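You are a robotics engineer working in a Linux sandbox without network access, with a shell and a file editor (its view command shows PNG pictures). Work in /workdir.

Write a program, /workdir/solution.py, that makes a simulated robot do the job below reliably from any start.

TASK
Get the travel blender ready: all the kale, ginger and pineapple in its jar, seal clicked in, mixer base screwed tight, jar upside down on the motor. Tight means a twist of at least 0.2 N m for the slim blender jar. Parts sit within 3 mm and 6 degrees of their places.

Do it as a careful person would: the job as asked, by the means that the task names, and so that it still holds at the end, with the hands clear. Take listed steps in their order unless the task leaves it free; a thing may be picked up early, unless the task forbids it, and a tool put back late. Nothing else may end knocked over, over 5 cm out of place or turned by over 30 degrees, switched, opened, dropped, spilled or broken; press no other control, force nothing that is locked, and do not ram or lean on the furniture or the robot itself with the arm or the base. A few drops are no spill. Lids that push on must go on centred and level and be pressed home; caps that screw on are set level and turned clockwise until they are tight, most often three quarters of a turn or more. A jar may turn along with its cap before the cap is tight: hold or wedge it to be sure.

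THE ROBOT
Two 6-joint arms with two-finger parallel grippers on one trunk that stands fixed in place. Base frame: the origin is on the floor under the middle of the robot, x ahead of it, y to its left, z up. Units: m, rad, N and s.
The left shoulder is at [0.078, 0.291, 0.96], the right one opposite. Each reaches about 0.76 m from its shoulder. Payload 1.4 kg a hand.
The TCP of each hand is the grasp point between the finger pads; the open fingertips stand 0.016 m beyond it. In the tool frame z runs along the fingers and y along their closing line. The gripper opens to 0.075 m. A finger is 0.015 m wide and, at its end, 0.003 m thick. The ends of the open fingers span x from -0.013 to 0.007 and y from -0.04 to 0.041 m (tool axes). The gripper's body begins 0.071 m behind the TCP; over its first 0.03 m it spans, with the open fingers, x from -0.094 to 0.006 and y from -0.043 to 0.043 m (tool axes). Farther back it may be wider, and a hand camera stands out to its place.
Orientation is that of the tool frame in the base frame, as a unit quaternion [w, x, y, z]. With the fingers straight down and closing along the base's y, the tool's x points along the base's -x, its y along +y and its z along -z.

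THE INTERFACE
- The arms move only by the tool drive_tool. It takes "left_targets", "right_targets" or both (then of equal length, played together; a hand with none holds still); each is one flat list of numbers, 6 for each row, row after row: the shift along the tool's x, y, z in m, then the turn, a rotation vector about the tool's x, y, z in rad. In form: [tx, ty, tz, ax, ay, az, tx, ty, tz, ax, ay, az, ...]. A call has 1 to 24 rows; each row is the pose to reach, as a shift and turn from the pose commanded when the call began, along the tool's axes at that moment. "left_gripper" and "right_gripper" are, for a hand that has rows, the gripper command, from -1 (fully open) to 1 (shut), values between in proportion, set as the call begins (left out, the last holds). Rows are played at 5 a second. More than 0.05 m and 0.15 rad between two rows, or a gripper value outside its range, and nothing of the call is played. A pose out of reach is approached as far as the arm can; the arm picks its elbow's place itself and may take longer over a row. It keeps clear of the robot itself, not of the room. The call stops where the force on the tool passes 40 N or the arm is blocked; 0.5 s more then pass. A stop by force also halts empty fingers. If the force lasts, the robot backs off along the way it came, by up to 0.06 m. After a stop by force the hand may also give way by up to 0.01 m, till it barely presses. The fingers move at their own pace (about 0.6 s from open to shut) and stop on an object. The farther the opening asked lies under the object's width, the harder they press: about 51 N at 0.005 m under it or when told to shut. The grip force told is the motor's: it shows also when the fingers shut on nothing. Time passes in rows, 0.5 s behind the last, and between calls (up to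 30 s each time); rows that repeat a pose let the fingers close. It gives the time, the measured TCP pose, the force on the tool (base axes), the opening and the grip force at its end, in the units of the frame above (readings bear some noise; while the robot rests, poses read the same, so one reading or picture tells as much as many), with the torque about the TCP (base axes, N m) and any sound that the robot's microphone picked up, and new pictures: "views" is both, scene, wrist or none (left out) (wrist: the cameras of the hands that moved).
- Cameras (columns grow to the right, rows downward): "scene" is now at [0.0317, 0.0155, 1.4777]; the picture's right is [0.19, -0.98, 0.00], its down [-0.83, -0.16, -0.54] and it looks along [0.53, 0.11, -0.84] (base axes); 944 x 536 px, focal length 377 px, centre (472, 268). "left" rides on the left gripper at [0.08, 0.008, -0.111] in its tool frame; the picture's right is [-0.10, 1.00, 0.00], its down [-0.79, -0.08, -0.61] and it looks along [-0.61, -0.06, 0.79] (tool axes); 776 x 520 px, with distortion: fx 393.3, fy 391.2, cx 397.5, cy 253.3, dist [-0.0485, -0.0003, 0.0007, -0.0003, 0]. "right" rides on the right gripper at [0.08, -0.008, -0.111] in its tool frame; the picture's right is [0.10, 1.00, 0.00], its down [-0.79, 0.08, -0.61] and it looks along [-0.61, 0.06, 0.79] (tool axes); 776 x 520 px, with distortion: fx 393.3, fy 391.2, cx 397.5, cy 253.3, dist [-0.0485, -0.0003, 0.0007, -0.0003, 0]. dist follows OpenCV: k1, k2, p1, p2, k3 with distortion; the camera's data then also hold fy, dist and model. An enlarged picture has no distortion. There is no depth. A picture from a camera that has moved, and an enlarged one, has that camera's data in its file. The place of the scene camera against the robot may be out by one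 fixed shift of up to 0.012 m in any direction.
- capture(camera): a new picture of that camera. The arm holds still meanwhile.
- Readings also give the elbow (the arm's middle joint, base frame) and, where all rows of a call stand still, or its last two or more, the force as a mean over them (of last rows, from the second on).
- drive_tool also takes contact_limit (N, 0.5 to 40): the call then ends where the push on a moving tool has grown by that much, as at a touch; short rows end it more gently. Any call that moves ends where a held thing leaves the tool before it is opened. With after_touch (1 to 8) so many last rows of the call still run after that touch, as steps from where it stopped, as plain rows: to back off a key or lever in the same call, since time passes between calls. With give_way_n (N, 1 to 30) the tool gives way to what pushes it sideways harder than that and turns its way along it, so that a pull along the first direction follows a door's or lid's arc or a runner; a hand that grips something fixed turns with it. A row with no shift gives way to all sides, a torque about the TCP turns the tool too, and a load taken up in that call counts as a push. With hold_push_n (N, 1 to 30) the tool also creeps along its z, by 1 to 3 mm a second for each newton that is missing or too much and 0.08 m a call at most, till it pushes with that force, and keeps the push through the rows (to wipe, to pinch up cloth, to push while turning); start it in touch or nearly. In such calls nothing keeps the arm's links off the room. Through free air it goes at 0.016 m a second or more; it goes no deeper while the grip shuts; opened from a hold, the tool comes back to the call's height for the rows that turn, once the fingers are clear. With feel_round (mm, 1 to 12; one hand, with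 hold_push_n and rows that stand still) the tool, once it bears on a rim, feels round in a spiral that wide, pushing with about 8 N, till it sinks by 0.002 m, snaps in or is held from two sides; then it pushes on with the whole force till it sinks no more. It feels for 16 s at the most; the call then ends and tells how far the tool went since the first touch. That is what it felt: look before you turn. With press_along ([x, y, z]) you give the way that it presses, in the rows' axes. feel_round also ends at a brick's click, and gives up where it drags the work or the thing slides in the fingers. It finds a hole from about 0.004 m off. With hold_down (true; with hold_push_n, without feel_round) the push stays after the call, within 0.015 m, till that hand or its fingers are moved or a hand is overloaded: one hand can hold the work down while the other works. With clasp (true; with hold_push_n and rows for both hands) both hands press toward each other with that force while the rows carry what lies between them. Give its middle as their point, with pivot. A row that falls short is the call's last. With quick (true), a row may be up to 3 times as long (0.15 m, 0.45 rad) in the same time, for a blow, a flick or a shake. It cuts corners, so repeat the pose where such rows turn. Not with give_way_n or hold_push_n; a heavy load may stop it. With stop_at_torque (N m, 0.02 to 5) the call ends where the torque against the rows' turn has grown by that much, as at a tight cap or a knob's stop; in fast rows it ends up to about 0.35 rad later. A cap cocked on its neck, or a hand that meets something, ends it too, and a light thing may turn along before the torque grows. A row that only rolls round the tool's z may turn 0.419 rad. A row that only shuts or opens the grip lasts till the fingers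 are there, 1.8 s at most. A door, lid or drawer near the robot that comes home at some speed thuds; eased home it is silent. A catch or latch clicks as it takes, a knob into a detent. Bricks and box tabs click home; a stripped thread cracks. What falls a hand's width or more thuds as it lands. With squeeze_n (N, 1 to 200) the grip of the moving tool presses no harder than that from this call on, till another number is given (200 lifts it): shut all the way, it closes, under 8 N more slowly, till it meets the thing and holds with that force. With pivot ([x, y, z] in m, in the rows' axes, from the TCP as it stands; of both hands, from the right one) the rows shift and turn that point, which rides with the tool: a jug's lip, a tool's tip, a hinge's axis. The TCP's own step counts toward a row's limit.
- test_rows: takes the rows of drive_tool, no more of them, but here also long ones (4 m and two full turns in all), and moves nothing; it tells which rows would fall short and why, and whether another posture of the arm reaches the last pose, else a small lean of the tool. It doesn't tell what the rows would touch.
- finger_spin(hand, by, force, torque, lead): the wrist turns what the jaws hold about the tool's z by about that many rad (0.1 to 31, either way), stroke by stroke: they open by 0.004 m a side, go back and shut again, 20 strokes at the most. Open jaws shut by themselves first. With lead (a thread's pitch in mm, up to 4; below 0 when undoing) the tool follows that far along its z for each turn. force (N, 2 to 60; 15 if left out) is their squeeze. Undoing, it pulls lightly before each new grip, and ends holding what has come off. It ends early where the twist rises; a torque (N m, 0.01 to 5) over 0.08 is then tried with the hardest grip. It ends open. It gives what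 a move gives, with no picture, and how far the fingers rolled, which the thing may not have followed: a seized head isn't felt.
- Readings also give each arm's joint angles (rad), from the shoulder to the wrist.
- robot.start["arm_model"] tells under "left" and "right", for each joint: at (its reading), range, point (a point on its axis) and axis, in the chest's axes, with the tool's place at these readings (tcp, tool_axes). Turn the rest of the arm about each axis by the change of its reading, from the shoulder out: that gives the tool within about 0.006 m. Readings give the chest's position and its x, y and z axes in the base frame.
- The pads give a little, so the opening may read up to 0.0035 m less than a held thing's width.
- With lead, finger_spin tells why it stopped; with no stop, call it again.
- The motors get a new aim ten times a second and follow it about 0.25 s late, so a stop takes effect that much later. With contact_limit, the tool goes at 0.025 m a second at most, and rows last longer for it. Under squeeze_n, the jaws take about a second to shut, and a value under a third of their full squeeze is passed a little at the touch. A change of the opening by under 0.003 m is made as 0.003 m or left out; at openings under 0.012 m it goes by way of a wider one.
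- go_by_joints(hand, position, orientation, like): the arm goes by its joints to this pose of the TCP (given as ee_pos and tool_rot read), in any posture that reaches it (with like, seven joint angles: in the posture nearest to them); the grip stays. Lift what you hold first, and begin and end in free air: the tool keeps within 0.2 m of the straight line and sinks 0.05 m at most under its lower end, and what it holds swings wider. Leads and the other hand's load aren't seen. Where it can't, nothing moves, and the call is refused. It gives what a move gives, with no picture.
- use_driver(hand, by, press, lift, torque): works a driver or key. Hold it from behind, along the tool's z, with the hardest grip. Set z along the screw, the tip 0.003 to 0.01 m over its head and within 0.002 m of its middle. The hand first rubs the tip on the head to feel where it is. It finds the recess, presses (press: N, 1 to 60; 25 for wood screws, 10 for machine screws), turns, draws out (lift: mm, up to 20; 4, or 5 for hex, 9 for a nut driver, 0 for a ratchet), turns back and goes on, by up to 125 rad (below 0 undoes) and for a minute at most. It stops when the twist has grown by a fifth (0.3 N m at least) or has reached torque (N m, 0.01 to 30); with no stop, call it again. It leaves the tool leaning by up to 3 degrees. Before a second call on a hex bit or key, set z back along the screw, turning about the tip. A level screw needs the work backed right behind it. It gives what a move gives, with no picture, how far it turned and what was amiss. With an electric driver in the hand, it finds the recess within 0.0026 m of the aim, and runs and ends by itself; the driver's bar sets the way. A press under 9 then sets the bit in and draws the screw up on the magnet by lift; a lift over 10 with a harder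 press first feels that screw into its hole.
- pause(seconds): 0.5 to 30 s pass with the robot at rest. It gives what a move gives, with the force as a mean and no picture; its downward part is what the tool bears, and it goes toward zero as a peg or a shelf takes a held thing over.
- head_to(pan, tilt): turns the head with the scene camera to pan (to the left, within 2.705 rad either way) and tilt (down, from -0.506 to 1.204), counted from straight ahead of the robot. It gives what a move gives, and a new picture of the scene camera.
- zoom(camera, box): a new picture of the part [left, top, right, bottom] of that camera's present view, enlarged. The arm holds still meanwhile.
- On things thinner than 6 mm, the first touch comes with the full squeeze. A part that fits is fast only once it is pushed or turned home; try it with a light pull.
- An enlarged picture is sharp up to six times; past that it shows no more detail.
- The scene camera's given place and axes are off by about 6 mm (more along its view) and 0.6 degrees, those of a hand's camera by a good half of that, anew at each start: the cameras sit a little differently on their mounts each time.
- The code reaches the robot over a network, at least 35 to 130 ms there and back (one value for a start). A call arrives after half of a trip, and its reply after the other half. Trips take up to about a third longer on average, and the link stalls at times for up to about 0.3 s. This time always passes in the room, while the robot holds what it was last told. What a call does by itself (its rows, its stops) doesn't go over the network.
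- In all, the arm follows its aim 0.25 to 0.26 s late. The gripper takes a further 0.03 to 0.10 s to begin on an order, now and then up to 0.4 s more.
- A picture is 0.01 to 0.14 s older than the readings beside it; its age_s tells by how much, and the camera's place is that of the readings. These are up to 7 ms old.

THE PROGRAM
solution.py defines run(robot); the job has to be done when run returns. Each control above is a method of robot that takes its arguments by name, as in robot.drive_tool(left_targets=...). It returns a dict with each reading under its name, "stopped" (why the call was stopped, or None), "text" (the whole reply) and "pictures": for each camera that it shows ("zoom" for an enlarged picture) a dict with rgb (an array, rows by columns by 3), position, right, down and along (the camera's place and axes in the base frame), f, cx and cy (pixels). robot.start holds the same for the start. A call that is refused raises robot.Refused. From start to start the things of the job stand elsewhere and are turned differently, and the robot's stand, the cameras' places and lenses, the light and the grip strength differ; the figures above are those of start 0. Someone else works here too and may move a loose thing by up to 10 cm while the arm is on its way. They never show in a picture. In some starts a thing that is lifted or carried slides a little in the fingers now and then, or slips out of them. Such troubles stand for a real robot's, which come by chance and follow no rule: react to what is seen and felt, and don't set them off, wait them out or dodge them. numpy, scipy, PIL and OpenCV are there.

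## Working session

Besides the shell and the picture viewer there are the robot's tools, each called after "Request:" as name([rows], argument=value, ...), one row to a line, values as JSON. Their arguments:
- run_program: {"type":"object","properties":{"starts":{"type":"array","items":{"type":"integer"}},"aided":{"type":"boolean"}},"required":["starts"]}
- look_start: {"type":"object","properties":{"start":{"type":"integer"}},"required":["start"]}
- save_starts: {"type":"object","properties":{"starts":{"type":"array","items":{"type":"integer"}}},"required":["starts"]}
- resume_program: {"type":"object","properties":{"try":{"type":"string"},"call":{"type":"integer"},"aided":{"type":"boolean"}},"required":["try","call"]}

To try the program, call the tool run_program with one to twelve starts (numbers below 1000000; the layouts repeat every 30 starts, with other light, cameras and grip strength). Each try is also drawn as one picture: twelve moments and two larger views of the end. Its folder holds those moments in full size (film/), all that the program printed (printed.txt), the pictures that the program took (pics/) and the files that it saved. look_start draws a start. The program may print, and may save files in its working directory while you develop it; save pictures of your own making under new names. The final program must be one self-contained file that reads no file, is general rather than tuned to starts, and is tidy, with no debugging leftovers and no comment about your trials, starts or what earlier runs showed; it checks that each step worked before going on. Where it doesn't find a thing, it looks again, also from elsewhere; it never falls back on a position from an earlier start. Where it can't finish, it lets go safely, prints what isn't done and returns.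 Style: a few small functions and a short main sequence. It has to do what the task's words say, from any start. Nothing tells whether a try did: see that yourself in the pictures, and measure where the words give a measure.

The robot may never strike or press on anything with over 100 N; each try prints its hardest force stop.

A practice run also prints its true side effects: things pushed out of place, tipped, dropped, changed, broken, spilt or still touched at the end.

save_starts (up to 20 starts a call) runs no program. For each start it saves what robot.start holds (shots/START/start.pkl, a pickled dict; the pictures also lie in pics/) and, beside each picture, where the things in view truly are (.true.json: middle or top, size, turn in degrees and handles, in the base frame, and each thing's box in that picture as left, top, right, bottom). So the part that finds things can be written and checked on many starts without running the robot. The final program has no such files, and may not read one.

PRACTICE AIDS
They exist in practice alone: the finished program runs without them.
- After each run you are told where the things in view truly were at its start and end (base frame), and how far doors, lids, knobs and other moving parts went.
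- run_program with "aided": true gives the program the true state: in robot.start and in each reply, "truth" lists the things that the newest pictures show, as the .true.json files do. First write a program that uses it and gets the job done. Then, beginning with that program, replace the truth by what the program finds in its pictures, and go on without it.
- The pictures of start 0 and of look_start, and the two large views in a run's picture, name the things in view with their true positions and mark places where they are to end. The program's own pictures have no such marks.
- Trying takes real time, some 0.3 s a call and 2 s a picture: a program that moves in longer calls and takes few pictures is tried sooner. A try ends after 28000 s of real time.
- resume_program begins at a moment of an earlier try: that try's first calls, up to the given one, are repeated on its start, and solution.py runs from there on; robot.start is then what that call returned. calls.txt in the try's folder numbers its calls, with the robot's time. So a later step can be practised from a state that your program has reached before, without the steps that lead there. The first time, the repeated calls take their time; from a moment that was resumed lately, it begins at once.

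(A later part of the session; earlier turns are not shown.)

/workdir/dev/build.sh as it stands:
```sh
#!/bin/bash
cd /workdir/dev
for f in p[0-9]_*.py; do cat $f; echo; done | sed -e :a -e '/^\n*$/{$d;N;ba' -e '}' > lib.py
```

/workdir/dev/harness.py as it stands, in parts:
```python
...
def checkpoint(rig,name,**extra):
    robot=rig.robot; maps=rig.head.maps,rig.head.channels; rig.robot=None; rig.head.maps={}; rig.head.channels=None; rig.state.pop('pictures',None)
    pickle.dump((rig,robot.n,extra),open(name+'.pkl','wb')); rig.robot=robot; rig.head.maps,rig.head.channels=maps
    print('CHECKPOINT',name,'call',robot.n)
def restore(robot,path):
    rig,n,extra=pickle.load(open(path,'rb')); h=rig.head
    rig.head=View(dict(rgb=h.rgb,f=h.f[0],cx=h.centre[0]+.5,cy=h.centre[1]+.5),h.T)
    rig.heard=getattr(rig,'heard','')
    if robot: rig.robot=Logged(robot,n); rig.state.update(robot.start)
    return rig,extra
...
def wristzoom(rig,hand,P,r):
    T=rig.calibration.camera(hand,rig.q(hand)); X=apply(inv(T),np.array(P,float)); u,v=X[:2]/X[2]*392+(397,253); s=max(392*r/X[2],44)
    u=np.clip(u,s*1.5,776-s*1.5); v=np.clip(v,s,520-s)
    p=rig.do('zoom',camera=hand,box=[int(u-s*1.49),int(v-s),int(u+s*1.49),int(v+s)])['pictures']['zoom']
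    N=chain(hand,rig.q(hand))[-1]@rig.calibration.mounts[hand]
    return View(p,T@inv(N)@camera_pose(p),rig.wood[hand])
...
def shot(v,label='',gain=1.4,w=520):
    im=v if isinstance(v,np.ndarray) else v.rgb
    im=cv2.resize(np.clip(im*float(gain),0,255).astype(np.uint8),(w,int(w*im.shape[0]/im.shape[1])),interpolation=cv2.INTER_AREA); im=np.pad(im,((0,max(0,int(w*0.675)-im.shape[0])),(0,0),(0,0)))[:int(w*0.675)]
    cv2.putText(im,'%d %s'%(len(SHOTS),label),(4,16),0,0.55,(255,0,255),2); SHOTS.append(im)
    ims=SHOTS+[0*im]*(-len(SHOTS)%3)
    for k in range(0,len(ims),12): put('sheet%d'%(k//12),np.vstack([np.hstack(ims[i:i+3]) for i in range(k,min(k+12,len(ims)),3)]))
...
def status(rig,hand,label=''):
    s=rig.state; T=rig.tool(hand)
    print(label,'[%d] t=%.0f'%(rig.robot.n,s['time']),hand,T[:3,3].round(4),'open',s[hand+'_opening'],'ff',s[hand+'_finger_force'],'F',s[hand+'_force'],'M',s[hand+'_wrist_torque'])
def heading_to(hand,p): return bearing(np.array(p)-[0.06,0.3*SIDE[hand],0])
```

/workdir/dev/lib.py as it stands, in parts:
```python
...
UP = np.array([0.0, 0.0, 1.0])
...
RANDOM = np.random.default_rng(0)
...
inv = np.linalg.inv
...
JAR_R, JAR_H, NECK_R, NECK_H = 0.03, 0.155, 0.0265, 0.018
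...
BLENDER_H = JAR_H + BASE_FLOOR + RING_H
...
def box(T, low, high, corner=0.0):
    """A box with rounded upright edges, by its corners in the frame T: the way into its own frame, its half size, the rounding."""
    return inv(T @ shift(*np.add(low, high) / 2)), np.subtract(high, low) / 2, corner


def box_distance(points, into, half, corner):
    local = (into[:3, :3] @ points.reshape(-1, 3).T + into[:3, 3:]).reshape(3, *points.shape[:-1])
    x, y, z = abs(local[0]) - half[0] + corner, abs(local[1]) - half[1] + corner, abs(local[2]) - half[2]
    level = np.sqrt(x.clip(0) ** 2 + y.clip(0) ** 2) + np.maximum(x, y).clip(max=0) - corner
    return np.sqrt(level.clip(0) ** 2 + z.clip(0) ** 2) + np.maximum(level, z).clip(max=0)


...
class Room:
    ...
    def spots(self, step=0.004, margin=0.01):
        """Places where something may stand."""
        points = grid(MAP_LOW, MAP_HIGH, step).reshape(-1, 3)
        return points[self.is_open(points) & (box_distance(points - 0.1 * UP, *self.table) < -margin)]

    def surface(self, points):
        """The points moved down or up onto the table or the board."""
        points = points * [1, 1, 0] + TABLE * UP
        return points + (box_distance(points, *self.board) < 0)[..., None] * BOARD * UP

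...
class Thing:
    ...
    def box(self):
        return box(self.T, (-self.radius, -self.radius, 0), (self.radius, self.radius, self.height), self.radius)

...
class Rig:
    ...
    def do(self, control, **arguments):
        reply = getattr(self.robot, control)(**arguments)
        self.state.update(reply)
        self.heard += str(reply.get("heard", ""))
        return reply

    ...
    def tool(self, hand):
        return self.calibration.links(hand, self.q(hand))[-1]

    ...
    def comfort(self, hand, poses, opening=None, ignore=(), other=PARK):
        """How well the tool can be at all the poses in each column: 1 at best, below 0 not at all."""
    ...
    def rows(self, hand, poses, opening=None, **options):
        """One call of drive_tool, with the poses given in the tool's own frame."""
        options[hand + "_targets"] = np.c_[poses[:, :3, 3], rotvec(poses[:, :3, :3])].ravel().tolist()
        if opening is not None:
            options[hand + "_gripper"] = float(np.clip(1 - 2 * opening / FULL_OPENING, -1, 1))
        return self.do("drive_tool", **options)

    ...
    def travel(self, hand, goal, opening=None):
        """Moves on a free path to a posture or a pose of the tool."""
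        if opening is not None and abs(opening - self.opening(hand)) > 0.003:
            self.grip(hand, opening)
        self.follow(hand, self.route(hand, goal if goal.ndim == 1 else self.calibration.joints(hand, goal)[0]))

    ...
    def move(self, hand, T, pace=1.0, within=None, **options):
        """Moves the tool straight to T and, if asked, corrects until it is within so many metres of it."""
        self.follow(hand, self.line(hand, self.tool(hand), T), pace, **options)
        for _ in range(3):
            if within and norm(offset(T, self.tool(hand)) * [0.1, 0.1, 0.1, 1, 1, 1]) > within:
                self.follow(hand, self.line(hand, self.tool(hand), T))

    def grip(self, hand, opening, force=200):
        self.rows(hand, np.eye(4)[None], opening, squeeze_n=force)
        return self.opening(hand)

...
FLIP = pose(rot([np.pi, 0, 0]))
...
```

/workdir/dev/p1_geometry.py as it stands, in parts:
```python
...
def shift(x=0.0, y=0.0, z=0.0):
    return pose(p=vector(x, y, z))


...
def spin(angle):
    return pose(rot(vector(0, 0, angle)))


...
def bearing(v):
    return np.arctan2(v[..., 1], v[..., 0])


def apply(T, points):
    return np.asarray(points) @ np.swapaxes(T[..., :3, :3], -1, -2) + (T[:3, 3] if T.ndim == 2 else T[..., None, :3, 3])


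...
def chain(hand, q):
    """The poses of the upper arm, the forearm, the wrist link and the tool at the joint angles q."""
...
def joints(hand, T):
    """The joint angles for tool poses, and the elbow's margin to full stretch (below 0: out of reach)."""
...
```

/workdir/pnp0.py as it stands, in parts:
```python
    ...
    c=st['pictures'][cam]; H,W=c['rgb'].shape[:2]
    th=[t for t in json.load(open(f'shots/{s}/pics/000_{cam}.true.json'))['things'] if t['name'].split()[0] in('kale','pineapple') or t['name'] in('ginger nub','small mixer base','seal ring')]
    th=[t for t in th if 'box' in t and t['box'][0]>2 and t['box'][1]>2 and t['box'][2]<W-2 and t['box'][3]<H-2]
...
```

View /workdir/runs/026_start62/sheet0.png

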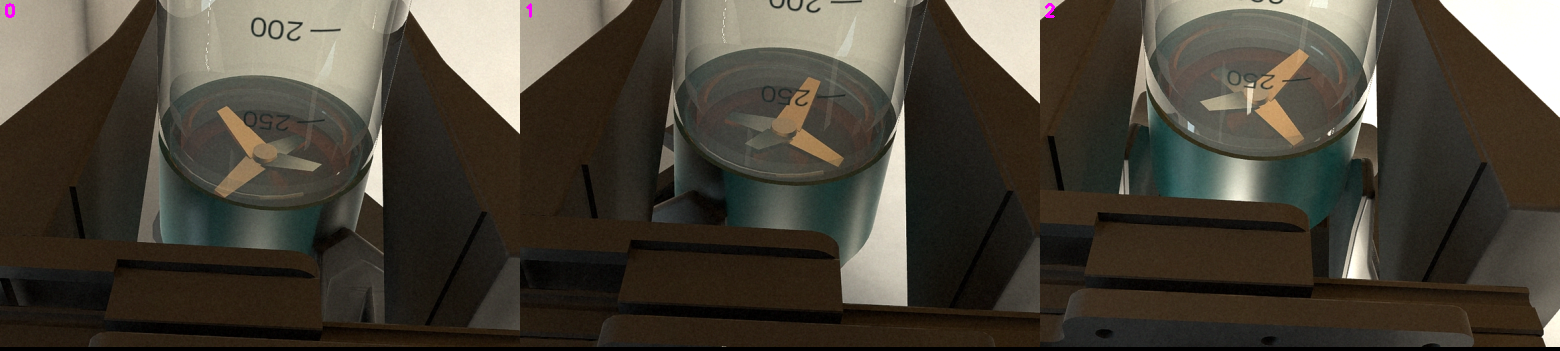

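```bash
cd /workdir; ls runs/026_start62/pics/*.png | xargs -n1 basename | tr '\n' ' '; tail -26 runs/026_start62/calls.txt | tr '\n' ';'; ls runs/026_start62/film
```

```text
186_zoom.png 192_zoom.png 193_left.png 194_zoom.png 195_left.png 196_left.png 197_left.png 199_left.png 200_left.png 201_left.png 202_zoom.png 210_left.png 211_left.png 212_left.png 213_left.png 214_zoom.png 149 222.7 s zoom;150 224.1 s drive_tool;151 224.9 s drive_tool;152 225.7 s drive_tool;153 226.5 s drive_tool;154 226.6 s zoom;155 230.4 s drive_tool;156 230.5 s zoom;157 232.0 s drive_tool;158 233.4 s drive_tool;159 234.8 s drive_tool;160 236.2 s drive_tool;161 237.7 s drive_tool;162 239.1 s drive_tool;163 239.2 s zoom;164 240.2 s drive_tool;165 244.7 s drive_tool;166 245.4 s drive_tool;167 246.2 s drive_tool;168 247.1 s drive_tool;169 248.5 s drive_tool;170 249.9 s drive_tool;171 251.4 s drive_tool;172 253.2 s drive_tool;173 254.3 s drive_tool;174 254.4 s zoom;00_211s.png
01_211s.png
02_223s.png
03_223s.png
04_223s.png
05_235s.png
06_235s.png
07_249s.png
08_249s.png
09_249s.png
10_254s.png
11_254s.png
```

```bash
cd /workdir; cat > solution.py <<'E'
import sys; sys.path.insert(0,'/workdir/dev')
from harness import *
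def press(rig,h,F,rows=8,**k): return rig.rows(h,np.tile(np.eye(4),(rows,1,1)),hold_push_n=F,press_along=(-rig.tool(h)[2,:3]).tolist(),**k)
def run(robot):
    rig,_=restore(robot,'/workdir/runs/024_start62/both.pkl')
    H,S='right','left'; jar,cap=rig.held[H],rig.held[S]; n=40000
    rig.things=[t for t in rig.things]
    jar.T=shift(*rig.tool(H)[:3,:3].T@[-0.0046,-0.0016,0]*[1,0,1])@jar.T
    sp=rig.room.surface(rig.room.spots(0.004,0.05)); sp=sp[(abs(box_distance(sp*[1,1,0]+0.7*UP,*rig.room.board))>0.035)&(np.min([box_distance(sp,*t.box()) for t in rig.things],0)>0.05)&(sp[:,0]<0.52)&(abs(sp[:,1])<0.25)]
    J=shift(*sp[RANDOM.integers(len(sp),size=n)].T)@spin(RANDOM.uniform(-np.pi,np.pi,n))
    hold=J@inv(jar.T); seat=shift(z=BLENDER_H)@FLIP@inv(cap.T)
    first=J@spin(RANDOM.uniform(-np.pi,np.pi,n))@seat
    stroke=np.array([first@spin(a) for a in np.linspace(0,1.6,4)]+[first@shift(z=-0.04)])
    q,m=rig.calibration.joints(H,hold); m=np.minimum(m,rig.calibration.joints(S,stroke)[1].min(0)); k=RANDOM.permutation(np.nonzero(m>0.15)[0])[:400]; print(np.sum(m>0.15))
    a,b=rig.comfort(H,[hold[k]],ignore=[jar]),rig.comfort(S,stroke[:,k],0.075,[cap,jar],q[k]); sc=np.minimum(a+0.4,b); i=sc.argmax(); k=k[i]; print(np.sort(sc)[-10:],a[i],b[i],J[k][:3,3],hold[k][:3,2],q[k],rig.calibration.joints(S,stroke[:,k]))
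    first=first[k]
    def rep(l):
        C=inv(rig.tool(H)@jar.T)@rig.tool(S)@cap.T; t=rig.robot.truth; a,b=t['small mixer base'],t['slim blender jar']
        print(l,'rel',((C[:3,3]-[0,0,BLENDER_H])*1000).round(1),'ang %.2f'%bearing(C[:3,0]),'F',rig.state[S+'_force'],'M',rig.state[S+'_wrist_torque'],'H',rig.state[H+'_force'],rig.state[H+'_wrist_torque'][2],'| true',np.subtract(a['centre'],b['centre'])*1000,b['centre'],a['yaw'],b['yaw'],a['tilt'],b['tilt'])
    rig.travel(H,shift(z=0.03)@hold[k]); rig.move(H,shift(z=0.004)@hold[k],0.5,0.001); press(rig,H,2); status(rig,H,'down'); print(rig.tool(H)@jar.T)
    Jt=rig.tool(H)@jar.T; Jt=shift(Jt[0,3],Jt[1,3],J[k][2,3]); jar.T=inv(rig.tool(H))@Jt; first=shift(*Jt[:3,3]-J[k][:3,3])@first
    rig.travel(S,first@shift(z=-0.045)); rig.move(S,first@shift(z=-0.018),0.5,0.0007); P=apply(Jt,[0,0,JAR_H]); shot(wristzoom(rig,H,P,0.05)); rep('above')
    press(rig,S,4,12,views='wrist'); rep('on'); checkpoint(rig,'on',first=first)
    for stroke in range(8):
        T=rig.tool(S); q=rig.calibration.joints(S,T@spin(np.linspace(0,1.6,21)[1:]))[0]
        r=rig.rows(S,inv(chain(S,rig.q(S))[-1])@chain(S,q)[-1],stop_at_torque=0.4,views='wrist',**({'hold_push_n':4} if stroke==0 else {})); rep('%d'%stroke)
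        if r['stopped']: break
        rig.grip(S,0.075); G=first.copy(); rig.move(S,G,0.8,0.001); rig.do('capture',camera=S); rep('back'); rig.grip(S,0,30)
    checkpoint(rig,'stopped',first=first); shot(wristzoom(rig,H,P,0.05))
    for i in range(8):
        rig.rows(S,spin(np.array([0.04,0.04,0.04])),views='wrist'); rep('more')
        if abs(rig.state[S+'_wrist_torque'][2])>0.6: break
    checkpoint(rig,'tight',first=first)
E
```

```text
(no output)
```

Request:
resume_program(try="024_start62", call=141, aided=true)

```text
start 62: the program ran to its end; ended at 307 s after 54 calls; force stops 0; side effects: tb base is still touched; tb jar is still touched; picture: runs/027_start62/film.png
truly, at the start (base frame, m): small mixer base middle [0.399, 0.115, 0.758], turned 58.0 degrees; pineapple cube middle [0.462, 0.303, 0.752], turned -144.0 degrees; pineapple cube middle [0.395, -0.006, 0.752], turned 71.0 degrees; pineapple cube middle [0.634, 0.114, 0.752], turned 177.0 degrees; ginger nub middle [0.555, -0.002, 0.751], turned 91.0 degrees; kale wad middle [0.264, 0.431, 0.752], turned -174.0 degrees; kale wad middle [0.272, 0.086, 0.752], turned 51.0 degrees; kale wad middle [0.376, 0.338, 0.752], turned -30.0 degrees; seal ring middle [0.532, -0.086, 0.757], turned -38.0 degrees; slim blender jar middle [0.597, 0.055, 0.817], turned 122.0 degrees; small chopping board middle [0.304, 0.255, 0.746], turned -45.0 degrees; travel blender motor middle [0.513, 0.173, 0.791], turned -45.0 degrees; drying rest middle [0.532, -0.086, 0.747], turned -38.0 degrees
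truly, at the end (base frame, m): small mixer base middle [0.368, 0.24, 0.913], turned 115.0 degrees; pineapple cube middle [0.395, -0.006, 0.752], turned 71.0 degrees; pineapple cube middle [0.634, 0.114, 0.752], turned 177.0 degrees; ginger nub middle [0.555, -0.002, 0.751], turned 91.0 degrees; kale wad middle [0.264, 0.431, 0.752], turned -174.0 degrees; seal ring middle [0.368, 0.24, 0.911], turned -172.0 degrees; slim blender jar middle [0.368, 0.237, 0.831], turned 77.0 degrees; small chopping board middle [0.304, 0.255, 0.746], turned -45.0 degrees; travel blender motor middle [0.513, 0.173, 0.791], turned -45.0 degrees; ginger shot pack middle [0.209, 0.513, 0.758], turned 43.0 degrees; leaflet middle [0.706, 0.366, 0.873], turned -31.0 degrees; drying rest middle [0.533, -0.086, 0.747], turned -38.0 degrees; green mailer right back ear middle [0.07, 0.512, 0.741], turned to 0.0 degrees (shut 90.0, open 0.0); green mailer right lid wing middle [0.115, 0.576, 0.741], turned to 0.0 degrees (shut 90.0, open 0.0)
truly, parts that move: green mailer right back ear turns from 90 (shut) to 0 (open) degrees: 0 at the start, 0 to 0 on the way, 0 at the end; green mailer right lid wing turns from 90 (shut) to 0 (open) degrees: 0 at the start, 0 to 0 on the way, 0 at the end
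2.0] 0.27 | true [ 0.  0. 85.] [0.362, 0.244, 0.83] 31.0 84.0 179 179
1 rel [-7.5  2.1  0.6] ang 1.34 F [-1.0, 2.6, 0.0] M [0.4, -0.31, 0.09] H [-1.4, 0.4, 3.7] -0.04 | true [-1.  1. 84.] [0.363, 0.242, 0.83] -65.0 84.0 179 179
back rel [-0.7 -1.6  5.2] ang 2.89 F [-2.1, 0.0, 0.1] M [0.0, 0.01, 0.04] H [0.6, -1.9, 0.5] 0.03 | true [ 0.  3. 85.] [0.367, 0.245, 0.83] 38.0 82.0 178 178
2 rel [1.1 0.7 3.7] ang 1.30 F [2.2, -0.3, -0.6] M [-0.14, -0.09, 0.06] H [0.9, 4.6, -1.4] -0.04 | true [ 0.  0. 84.] [0.367, 0.245, 0.83] -54.0 81.0 180 180
back rel [-0.1  1.   6.2] ang 2.89 F [1.0, -1.2, 1.1] M [0.04, -0.01, -0.03] H [0.4, 2.1, -0.2] -0.04 | true [ 0.  1. 84.] [0.367, 0.245, 0.83] -53.0 81.0 179 179
3 rel [0.2 0.3 4.5] ang 1.30 F [-2.3, -0.1, -1.2] M [-0.06, -0.16, 0.04] H [0.8, 2.0, -0.3] -0.03 | true [-1.  1. 83.] [0.366, 0.245, 0.83] -144.0 81.0 179 179
back rel [0.2 1.2 5.9] ang 2.89 F [-1.5, -0.1, -0.2] M [0.04, 0.0, -0.03] H [0.3, -0.4, -0.3] -0.02 | true [-1.  1. 83.] [0.366, 0.245, 0.83] -144.0 81.0 179 179
4 rel [ 1.6 -0.9  4.6] ang 1.34 F [-1.9, -0.2, -0.6] M [-0.05, -0.08, 0.35] H [0.6, 1.0, -0.2] -0.27 | true [ 0.  1. 82.] [0.366, 0.244, 0.831] 127.0 81.0 179 179
back rel [0.3 1.5 5.5] ang 2.88 F [0.7, -0.8, 1.0] M [0.02, -0.01, -0.02] H [-0.2, 0.9, -1.1] 0.0 | true [ 0.  2. 82.] [0.366, 0.244, 0.83] 127.0 81.0 179 179
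  [190] drive_tool {'stop_at_torque': 0.4, 'views': 'wrist'} -> stopped in row 4 (left hand): the torque grew by the amount asked; the commanded pose is now the measured one stopped in row 4 (left hand): the torque grew by the amount asked; the commanded pose is now the measured one
5 rel [ 1.7 -1.   6.4] ang 2.74 F [0.1, 0.2, -0.4] M [-0.09, -0.01, -0.06] H [0.3, 0.9, 0.1] 0.02 | true [ 0.  2. 82.] [0.366, 0.243, 0.83] 118.0 80.0 179 179
CHECKPOINT stopped call 190
more rel [ 1.7 -1.5  6. ] ang 2.73 F [-1.8, 0.0, 0.1] M [-0.05, -0.03, 0.3] H [0.4, 1.3, -0.7] -0.24 | true [ 0.  2. 82.] [0.366, 0.242, 0.83] 118.0 80.0 179 179
more rel [ 2.7 -2.4  5.7] ang 2.73 F [1.4, -0.3, 0.6] M [-0.04, 0.02, 0.53] H [-0.1, 1.0, -1.1] -0.51 | true [ 0.  2. 82.] [0.367, 0.241, 0.83] 118.0 80.0 179 179
more rel [ 3.9 -1.8  6.1] ang 2.70 F [-1.9, -1.2, 0.7] M [0.05, -0.01, 0.51] H [-0.7, 1.6, 0.5] -0.46 | true [ 0.  2. 81.] [0.368, 0.24, 0.831] 115.0 78.0 178 178
more rel [ 3.9 -2.4  5.9] ang 2.69 F [-0.1, -0.7, 0.2] M [-0.05, 0.02, 0.73] H [0.3, 0.8, -0.7] -0.67 | true [ 0.  3. 82.] [0.368, 0.237, 0.831] 115.0 77.0 178 178
CHECKPOINT tight call 195
```

```bash
cd /workdir; ls; ls dev; wc -l dev/*.py; cat dev/build.sh; cat dev/p1_geometry.py dev/p2_views.py
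```

```text
dev
food.txt
mont.py
pics
pnp0.py
runs
shots
solution.py
start0
tab.py
tab.txt
__pycache__
basic.py
build.sh
data.py
dense.py
harness.py
kin.py
lib.py
p1_geometry.py
p2_views.py
p3_outlines.py
p4_room.py
p5_calibration.py
p6_motion.py
p7_looking.py
p8_handling.py
t_cal.py
t_design.py
t_dims.py
t_find.py
t_flex.py
t_kin.py
t_model.py
t_ortho.py
t_plat.py
t_prof.py
t_room.py
t_x.py
truepose.py
    29 dev/basic.py
    39 dev/data.py
    58 dev/dense.py
    63 dev/harness.py
    69 dev/kin.py
   838 dev/lib.py
   126 dev/p1_geometry.py
    94 dev/p2_views.py
    87 dev/p3_outlines.py
    98 dev/p4_room.py
   135 dev/p5_calibration.py
   166 dev/p6_motion.py
    56 dev/p7_looking.py
    69 dev/p8_handling.py
    15 dev/t_cal.py
    35 dev/t_design.py
    22 dev/t_dims.py
    21 dev/t_find.py
    27 dev/t_flex.py
    15 dev/t_kin.py
    25 dev/t_model.py
    13 dev/t_ortho.py
    13 dev/t_plat.py
    27 dev/t_prof.py
     8 dev/t_room.py
    18 dev/t_x.py
    47 dev/truepose.py
  2213 total
#!/bin/bash
cd /workdir/dev
for f in p[0-9]_*.py; do cat $f; echo; done | sed -e :a -e '/^\n*$/{$d;N;ba' -e '}' > lib.py
"""Gets the travel blender ready: food in the jar, seal clicked in, base screwed on, jar on the motor.

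The head camera maps the grain of the table. Every picture of a hand camera is matched to that map,
which calibrates both arms and all three cameras; the things are then measured by their outlines.
"""
import cv2
import numpy as np
from scipy.spatial.transform import Rotation

# ---------------------------------------------------------------- geometry and the arms' kinematics

UP = np.array([0.0, 0.0, 1.0])
SIDE = {"left": 1.0, "right": -1.0}
OTHER = {"left": "right", "right": "left"}
UPPER_ARM, FOREARM, FOREARM_BEND, WRIST_LINK = 0.264, 0.2522, 0.2402, 0.0739
WRIST_IN_TOOL = np.array([-0.0441, 0.0, -0.1663])
LOW = np.array([-2.583, -1.536, 0.035, -1.536, 0.035, -2.059])
HIGH = np.array([3.019, 2.059, 3.054, 1.536, 3.107, 2.059])
PARK = np.array([0.0, -0.9, 2.0, 0.2, np.pi / 2, 0.0])
FULL_OPENING = 0.075
RANDOM = np.random.default_rng(0)


class Failed(Exception):
    """A step did not work."""


def norm(v):
    return np.linalg.norm(v, axis=-1)


def unit(v):
    return v / norm(v)[..., None]


def vector(x, y, z):
    return np.stack(np.broadcast_arrays(x, y, z), -1).astype(float)


def rot(v):
    v = np.array(v, float)
    return Rotation.from_rotvec(v.reshape(-1, 3)).as_matrix().reshape(v.shape[:-1] + (3, 3))


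def rotvec(R):
    return Rotation.from_matrix(R.reshape(-1, 3, 3).copy()).as_rotvec().reshape(R.shape[:-2] + (3,))


def pose(R=np.eye(3), p=(0, 0, 0)):
    T = np.zeros(np.broadcast_shapes(R.shape[:-2], np.shape(p)[:-1]) + (4, 4))
    T[..., :3, :3], T[..., :3, 3], T[..., 3, 3] = R, p, 1
    return T


def shift(x=0.0, y=0.0, z=0.0):
    return pose(p=vector(x, y, z))


def twist(x, about=np.zeros(3)):
    """The pose that turns by x[:3] about a point and shifts by x[3:]."""
    R = rot(x[..., :3])
    return pose(R, about - R @ about + x[..., 3:])


def spin(angle):
    return pose(rot(vector(0, 0, angle)))


def nudge(T, x):
    """T turned about its own origin by x[:3] and shifted by x[3:], both in the base's axes."""
    return pose(rot(x[..., :3]) @ T[..., :3, :3], T[..., :3, 3] + x[..., 3:])


def offset(A, B):
    """The nudge that takes B to A."""
    return np.concatenate([rotvec(A[..., :3, :3] @ np.swapaxes(B[..., :3, :3], -1, -2)), A[..., :3, 3] - B[..., :3, 3]], -1)


def bearing(v):
    return np.arctan2(v[..., 1], v[..., 0])


def apply(T, points):
    return np.asarray(points) @ np.swapaxes(T[..., :3, :3], -1, -2) + (T[:3, 3] if T.ndim == 2 else T[..., None, :3, 3])


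inv = np.linalg.inv


def aim(heading, slant, roll=0.0):
    """Tool axes with the fingers `slant` from straight down toward `heading`, rolled about themselves."""
    return rot(vector(0, 0, heading)) @ rot(vector(0, np.pi - slant, 0)) @ rot(vector(0, 0, roll))


def between(A, B, count):
    """`count` evenly spaced poses on the straight way from A to B, ending with B."""
    return nudge(A, np.linspace(0, offset(B, A), count + 1)[1:])


def chain(hand, q):
    """The poses of the upper arm, the forearm, the wrist link and the tool at the joint angles q."""
    s, q = SIDE[hand], np.moveaxis(q, -1, 0)
    upper = pose(rot(vector(0, 0, -s * q[0])), [0.06, 0.3 * s, 0.96]) @ pose(rot(vector(0, q[1], 0)), [0.02, 0, 0])
    fore = upper @ pose(rot(vector(0, q[2] - FOREARM_BEND, 0)), [0, 0, UPPER_ARM])
    wrist = fore @ pose(rot(vector(0, q[3] + FOREARM_BEND, 0)), [0, 0, FOREARM])
    swing = rot(vector(s * (np.pi / 2 - q[4]), 0, 0)) @ rot(vector(0, 0, -s * q[5]))
    return upper, fore, wrist, wrist @ pose(swing, [0, 0, WRIST_LINK]) @ pose(p=-WRIST_IN_TOOL)


def joints(hand, T):
    """The joint angles for tool poses, and the elbow's margin to full stretch (below 0: out of reach)."""
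    s = SIDE[hand]
    wrist = T[..., :3, 3] + T[..., :3, :3] @ WRIST_IN_TOOL - [0.06, 0.3 * s, 0.96]
    heading = bearing(wrist)
    R = rot(vector(0, 0, -heading)) @ T[..., :3, :3]
    pitch = (np.arctan2(R[..., 0, 2], R[..., 2, 2]) + 1) % (2 * np.pi) - 1
    swing = np.arcsin(np.clip(R[..., 1, 2], -1, 1))
    roll = np.arctan2(R[..., 1, 0], R[..., 1, 1])
    x = norm(wrist[..., :2]) - 0.02 - WRIST_LINK * np.sin(pitch)
    z = wrist[..., 2] - WRIST_LINK * np.cos(pitch)
    cosine = (x * x + z * z - UPPER_ARM ** 2 - FOREARM ** 2) / (2 * UPPER_ARM * FOREARM)
    bend = np.arccos(np.clip(cosine, -1, 1))
    lift = np.arctan2(x, z) - np.arctan2(FOREARM * np.sin(bend), UPPER_ARM + FOREARM * np.cos(bend))
    elbow = bend + FOREARM_BEND
    return np.stack([-s * heading, lift, elbow, pitch - lift - elbow, np.pi / 2 + s * swing, -s * roll], -1), 2 * (0.985 - cosine)

# ---------------------------------------------------------------- pictures

TABLE = 0.74


def blur(image, sigma):
    return cv2.GaussianBlur(image.astype(np.float32), (0, 0), sigma)


def grow(mask, radius):
    """The mask widened by so many pixels, or narrowed if the radius is below 0."""
    disc = cv2.getStructuringElement(cv2.MORPH_ELLIPSE, (2 * abs(radius) + 1,) * 2)
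    return (cv2.dilate if radius > 0 else cv2.erode)(mask.astype(np.uint8), disc) > 0


def grid(low, high, step, z=TABLE):
    """Points that fill a level rectangle; rows run along x and columns along y."""
    return vector(np.arange(low[0], high[0], step)[:, None], np.arange(low[1], high[1], step), z)


def camera_pose(picture):
    return pose(rot(rotvec(np.transpose([picture[axis] for axis in ("right", "down", "along")]))), picture["position"])


def stitch(pictures):
    """One picture of the whole table from the head camera's picture and enlarged parts of it."""
    f, centre = pictures[-1]["f"], pictures[-1]["f"] * np.array([1.05, 0.5])
    rgb = np.zeros((*np.int32(2 * centre[::-1]), 3), np.uint8)
    for part in pictures:
        k = f / part["f"]
        move = np.c_[k * np.eye(2), centre - 0.5 - k * (np.array([part["cx"], part["cy"]]) - 0.5)]
        cv2.warpAffine(part["rgb"], move, rgb.shape[1::-1], rgb, borderMode=cv2.BORDER_TRANSPARENT)
    return {"rgb": rgb, "f": f, "cx": centre[0], "cy": centre[1]}


def ramp(x, low, high):
    return np.clip((x - low) / (high - low), 0, 1)


def wood_colour(tint, typical):
    """The commonest tint near the typical one."""
    for radius in (0.2, 0.12, 0.08):
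        typical = np.median(np.r_[tint[norm((tint - typical) * [1, 1.6]) < radius], [typical] * 300], 0)
    return typical


# Maps that make a material stand out, from log brightness and from yellowness and redness beside the table's wood.
MAPS = {
    "light": lambda light, yellow, red: light,
    "edge": lambda light, yellow, red: light / 0.12,
    "tan edge": lambda light, yellow, red: np.where(grow((abs(yellow) > 0.3) | (abs(red) > 0.17), 2), np.nan, light / 0.15),
    "dark": lambda light, yellow, red: -light / 0.4,
    "haze": lambda light, yellow, red: np.where(grow((abs(yellow) > 0.33) | (abs(red) > 0.22), 1), np.nan, -yellow / 0.07),
    "wood": lambda light, yellow, red: grow((abs(blur(yellow, 1.5)) < 0.16) & (abs(blur(red, 1.5)) < 0.08), -2),
    "grey": lambda light, yellow, red: ramp(yellow, -0.15, -0.35) * ramp(red, -0.45, -0.38),
    "green": lambda light, yellow, red: 2 * ramp(red, -0.05, -0.3) * ramp(yellow, -0.45, -0.3),
    "yellow": lambda light, yellow, red: 2 * ramp(yellow, 0.05, 0.35) * ramp(red, 0.2, 0.08),
    "teal": lambda light, yellow, red: 2 * ramp(red, -0.03, -0.35) * ramp(yellow, -0.1, -0.3),
    "orange": lambda light, yellow, red: 2 * ramp(red, 0.12, 0.45) * ramp(yellow, 0.0, 0.15),
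}


class View:
    """A picture with its lens and the camera's pose."""

    def __init__(self, picture, T, wood=(0.54, 0.28)):
        self.T, self.rgb, self.maps = T, picture["rgb"], {}
        self.f = np.float32([picture["f"], picture.get("fy", picture["f"])])
        self.centre = np.float32([picture["cx"], picture["cy"]]) - 0.5
        self.dist = np.float32(picture.get("dist", np.zeros(5)))
        r, g, b = cv2.split(blur(self.rgb, 0.7) + 6)
        yellow, red = np.log(r * g / b ** 2) / 2, np.log(r / g)
        self.wood = wood_colour(np.c_[yellow[::4, ::4].ravel(), red[::4, ::4].ravel()], wood).tolist()
        self.channels = np.log((r + g + b) / 3), yellow - self.wood[0], red - self.wood[1]

    def map(self, name):
        if name not in self.maps:
            self.maps = dict(list(self.maps.items())[-2:], **{name: np.asarray(MAPS[name](*self.channels), np.float32)})
        return self.maps[name]

    def project(self, points, T=None):
        into = np.float32(inv(self.T if T is None else T))
        x, y, z = (into[:3, :3] @ np.float32(points).reshape(-1, 3).T + into[:3, 3:]).reshape(3, *points.shape[:-1])
        x, y = x / np.maximum(z, 1e-4), y / np.maximum(z, 1e-4)
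        if self.dist.any():
            k1, k2, p1, p2, _ = self.dist
            r2 = np.minimum(x * x + y * y, 3)
            k = 1 + k1 * r2 + k2 * r2 * r2 + 2 * p1 * y + 2 * p2 * x
            x, y = k * x + p2 * r2, k * y + p1 * r2
        return np.stack([x * self.f[0] + self.centre[0], y * self.f[1] + self.centre[1]], -1)

    def sample(self, name, points, T=None, outside=0.0):
        """A map's values where a two-dimensional array of points shows."""
        return cv2.remap(self.map(name), self.project(points, T).clip(-9, 9999), None, cv2.INTER_LINEAR, borderValue=outside)
```

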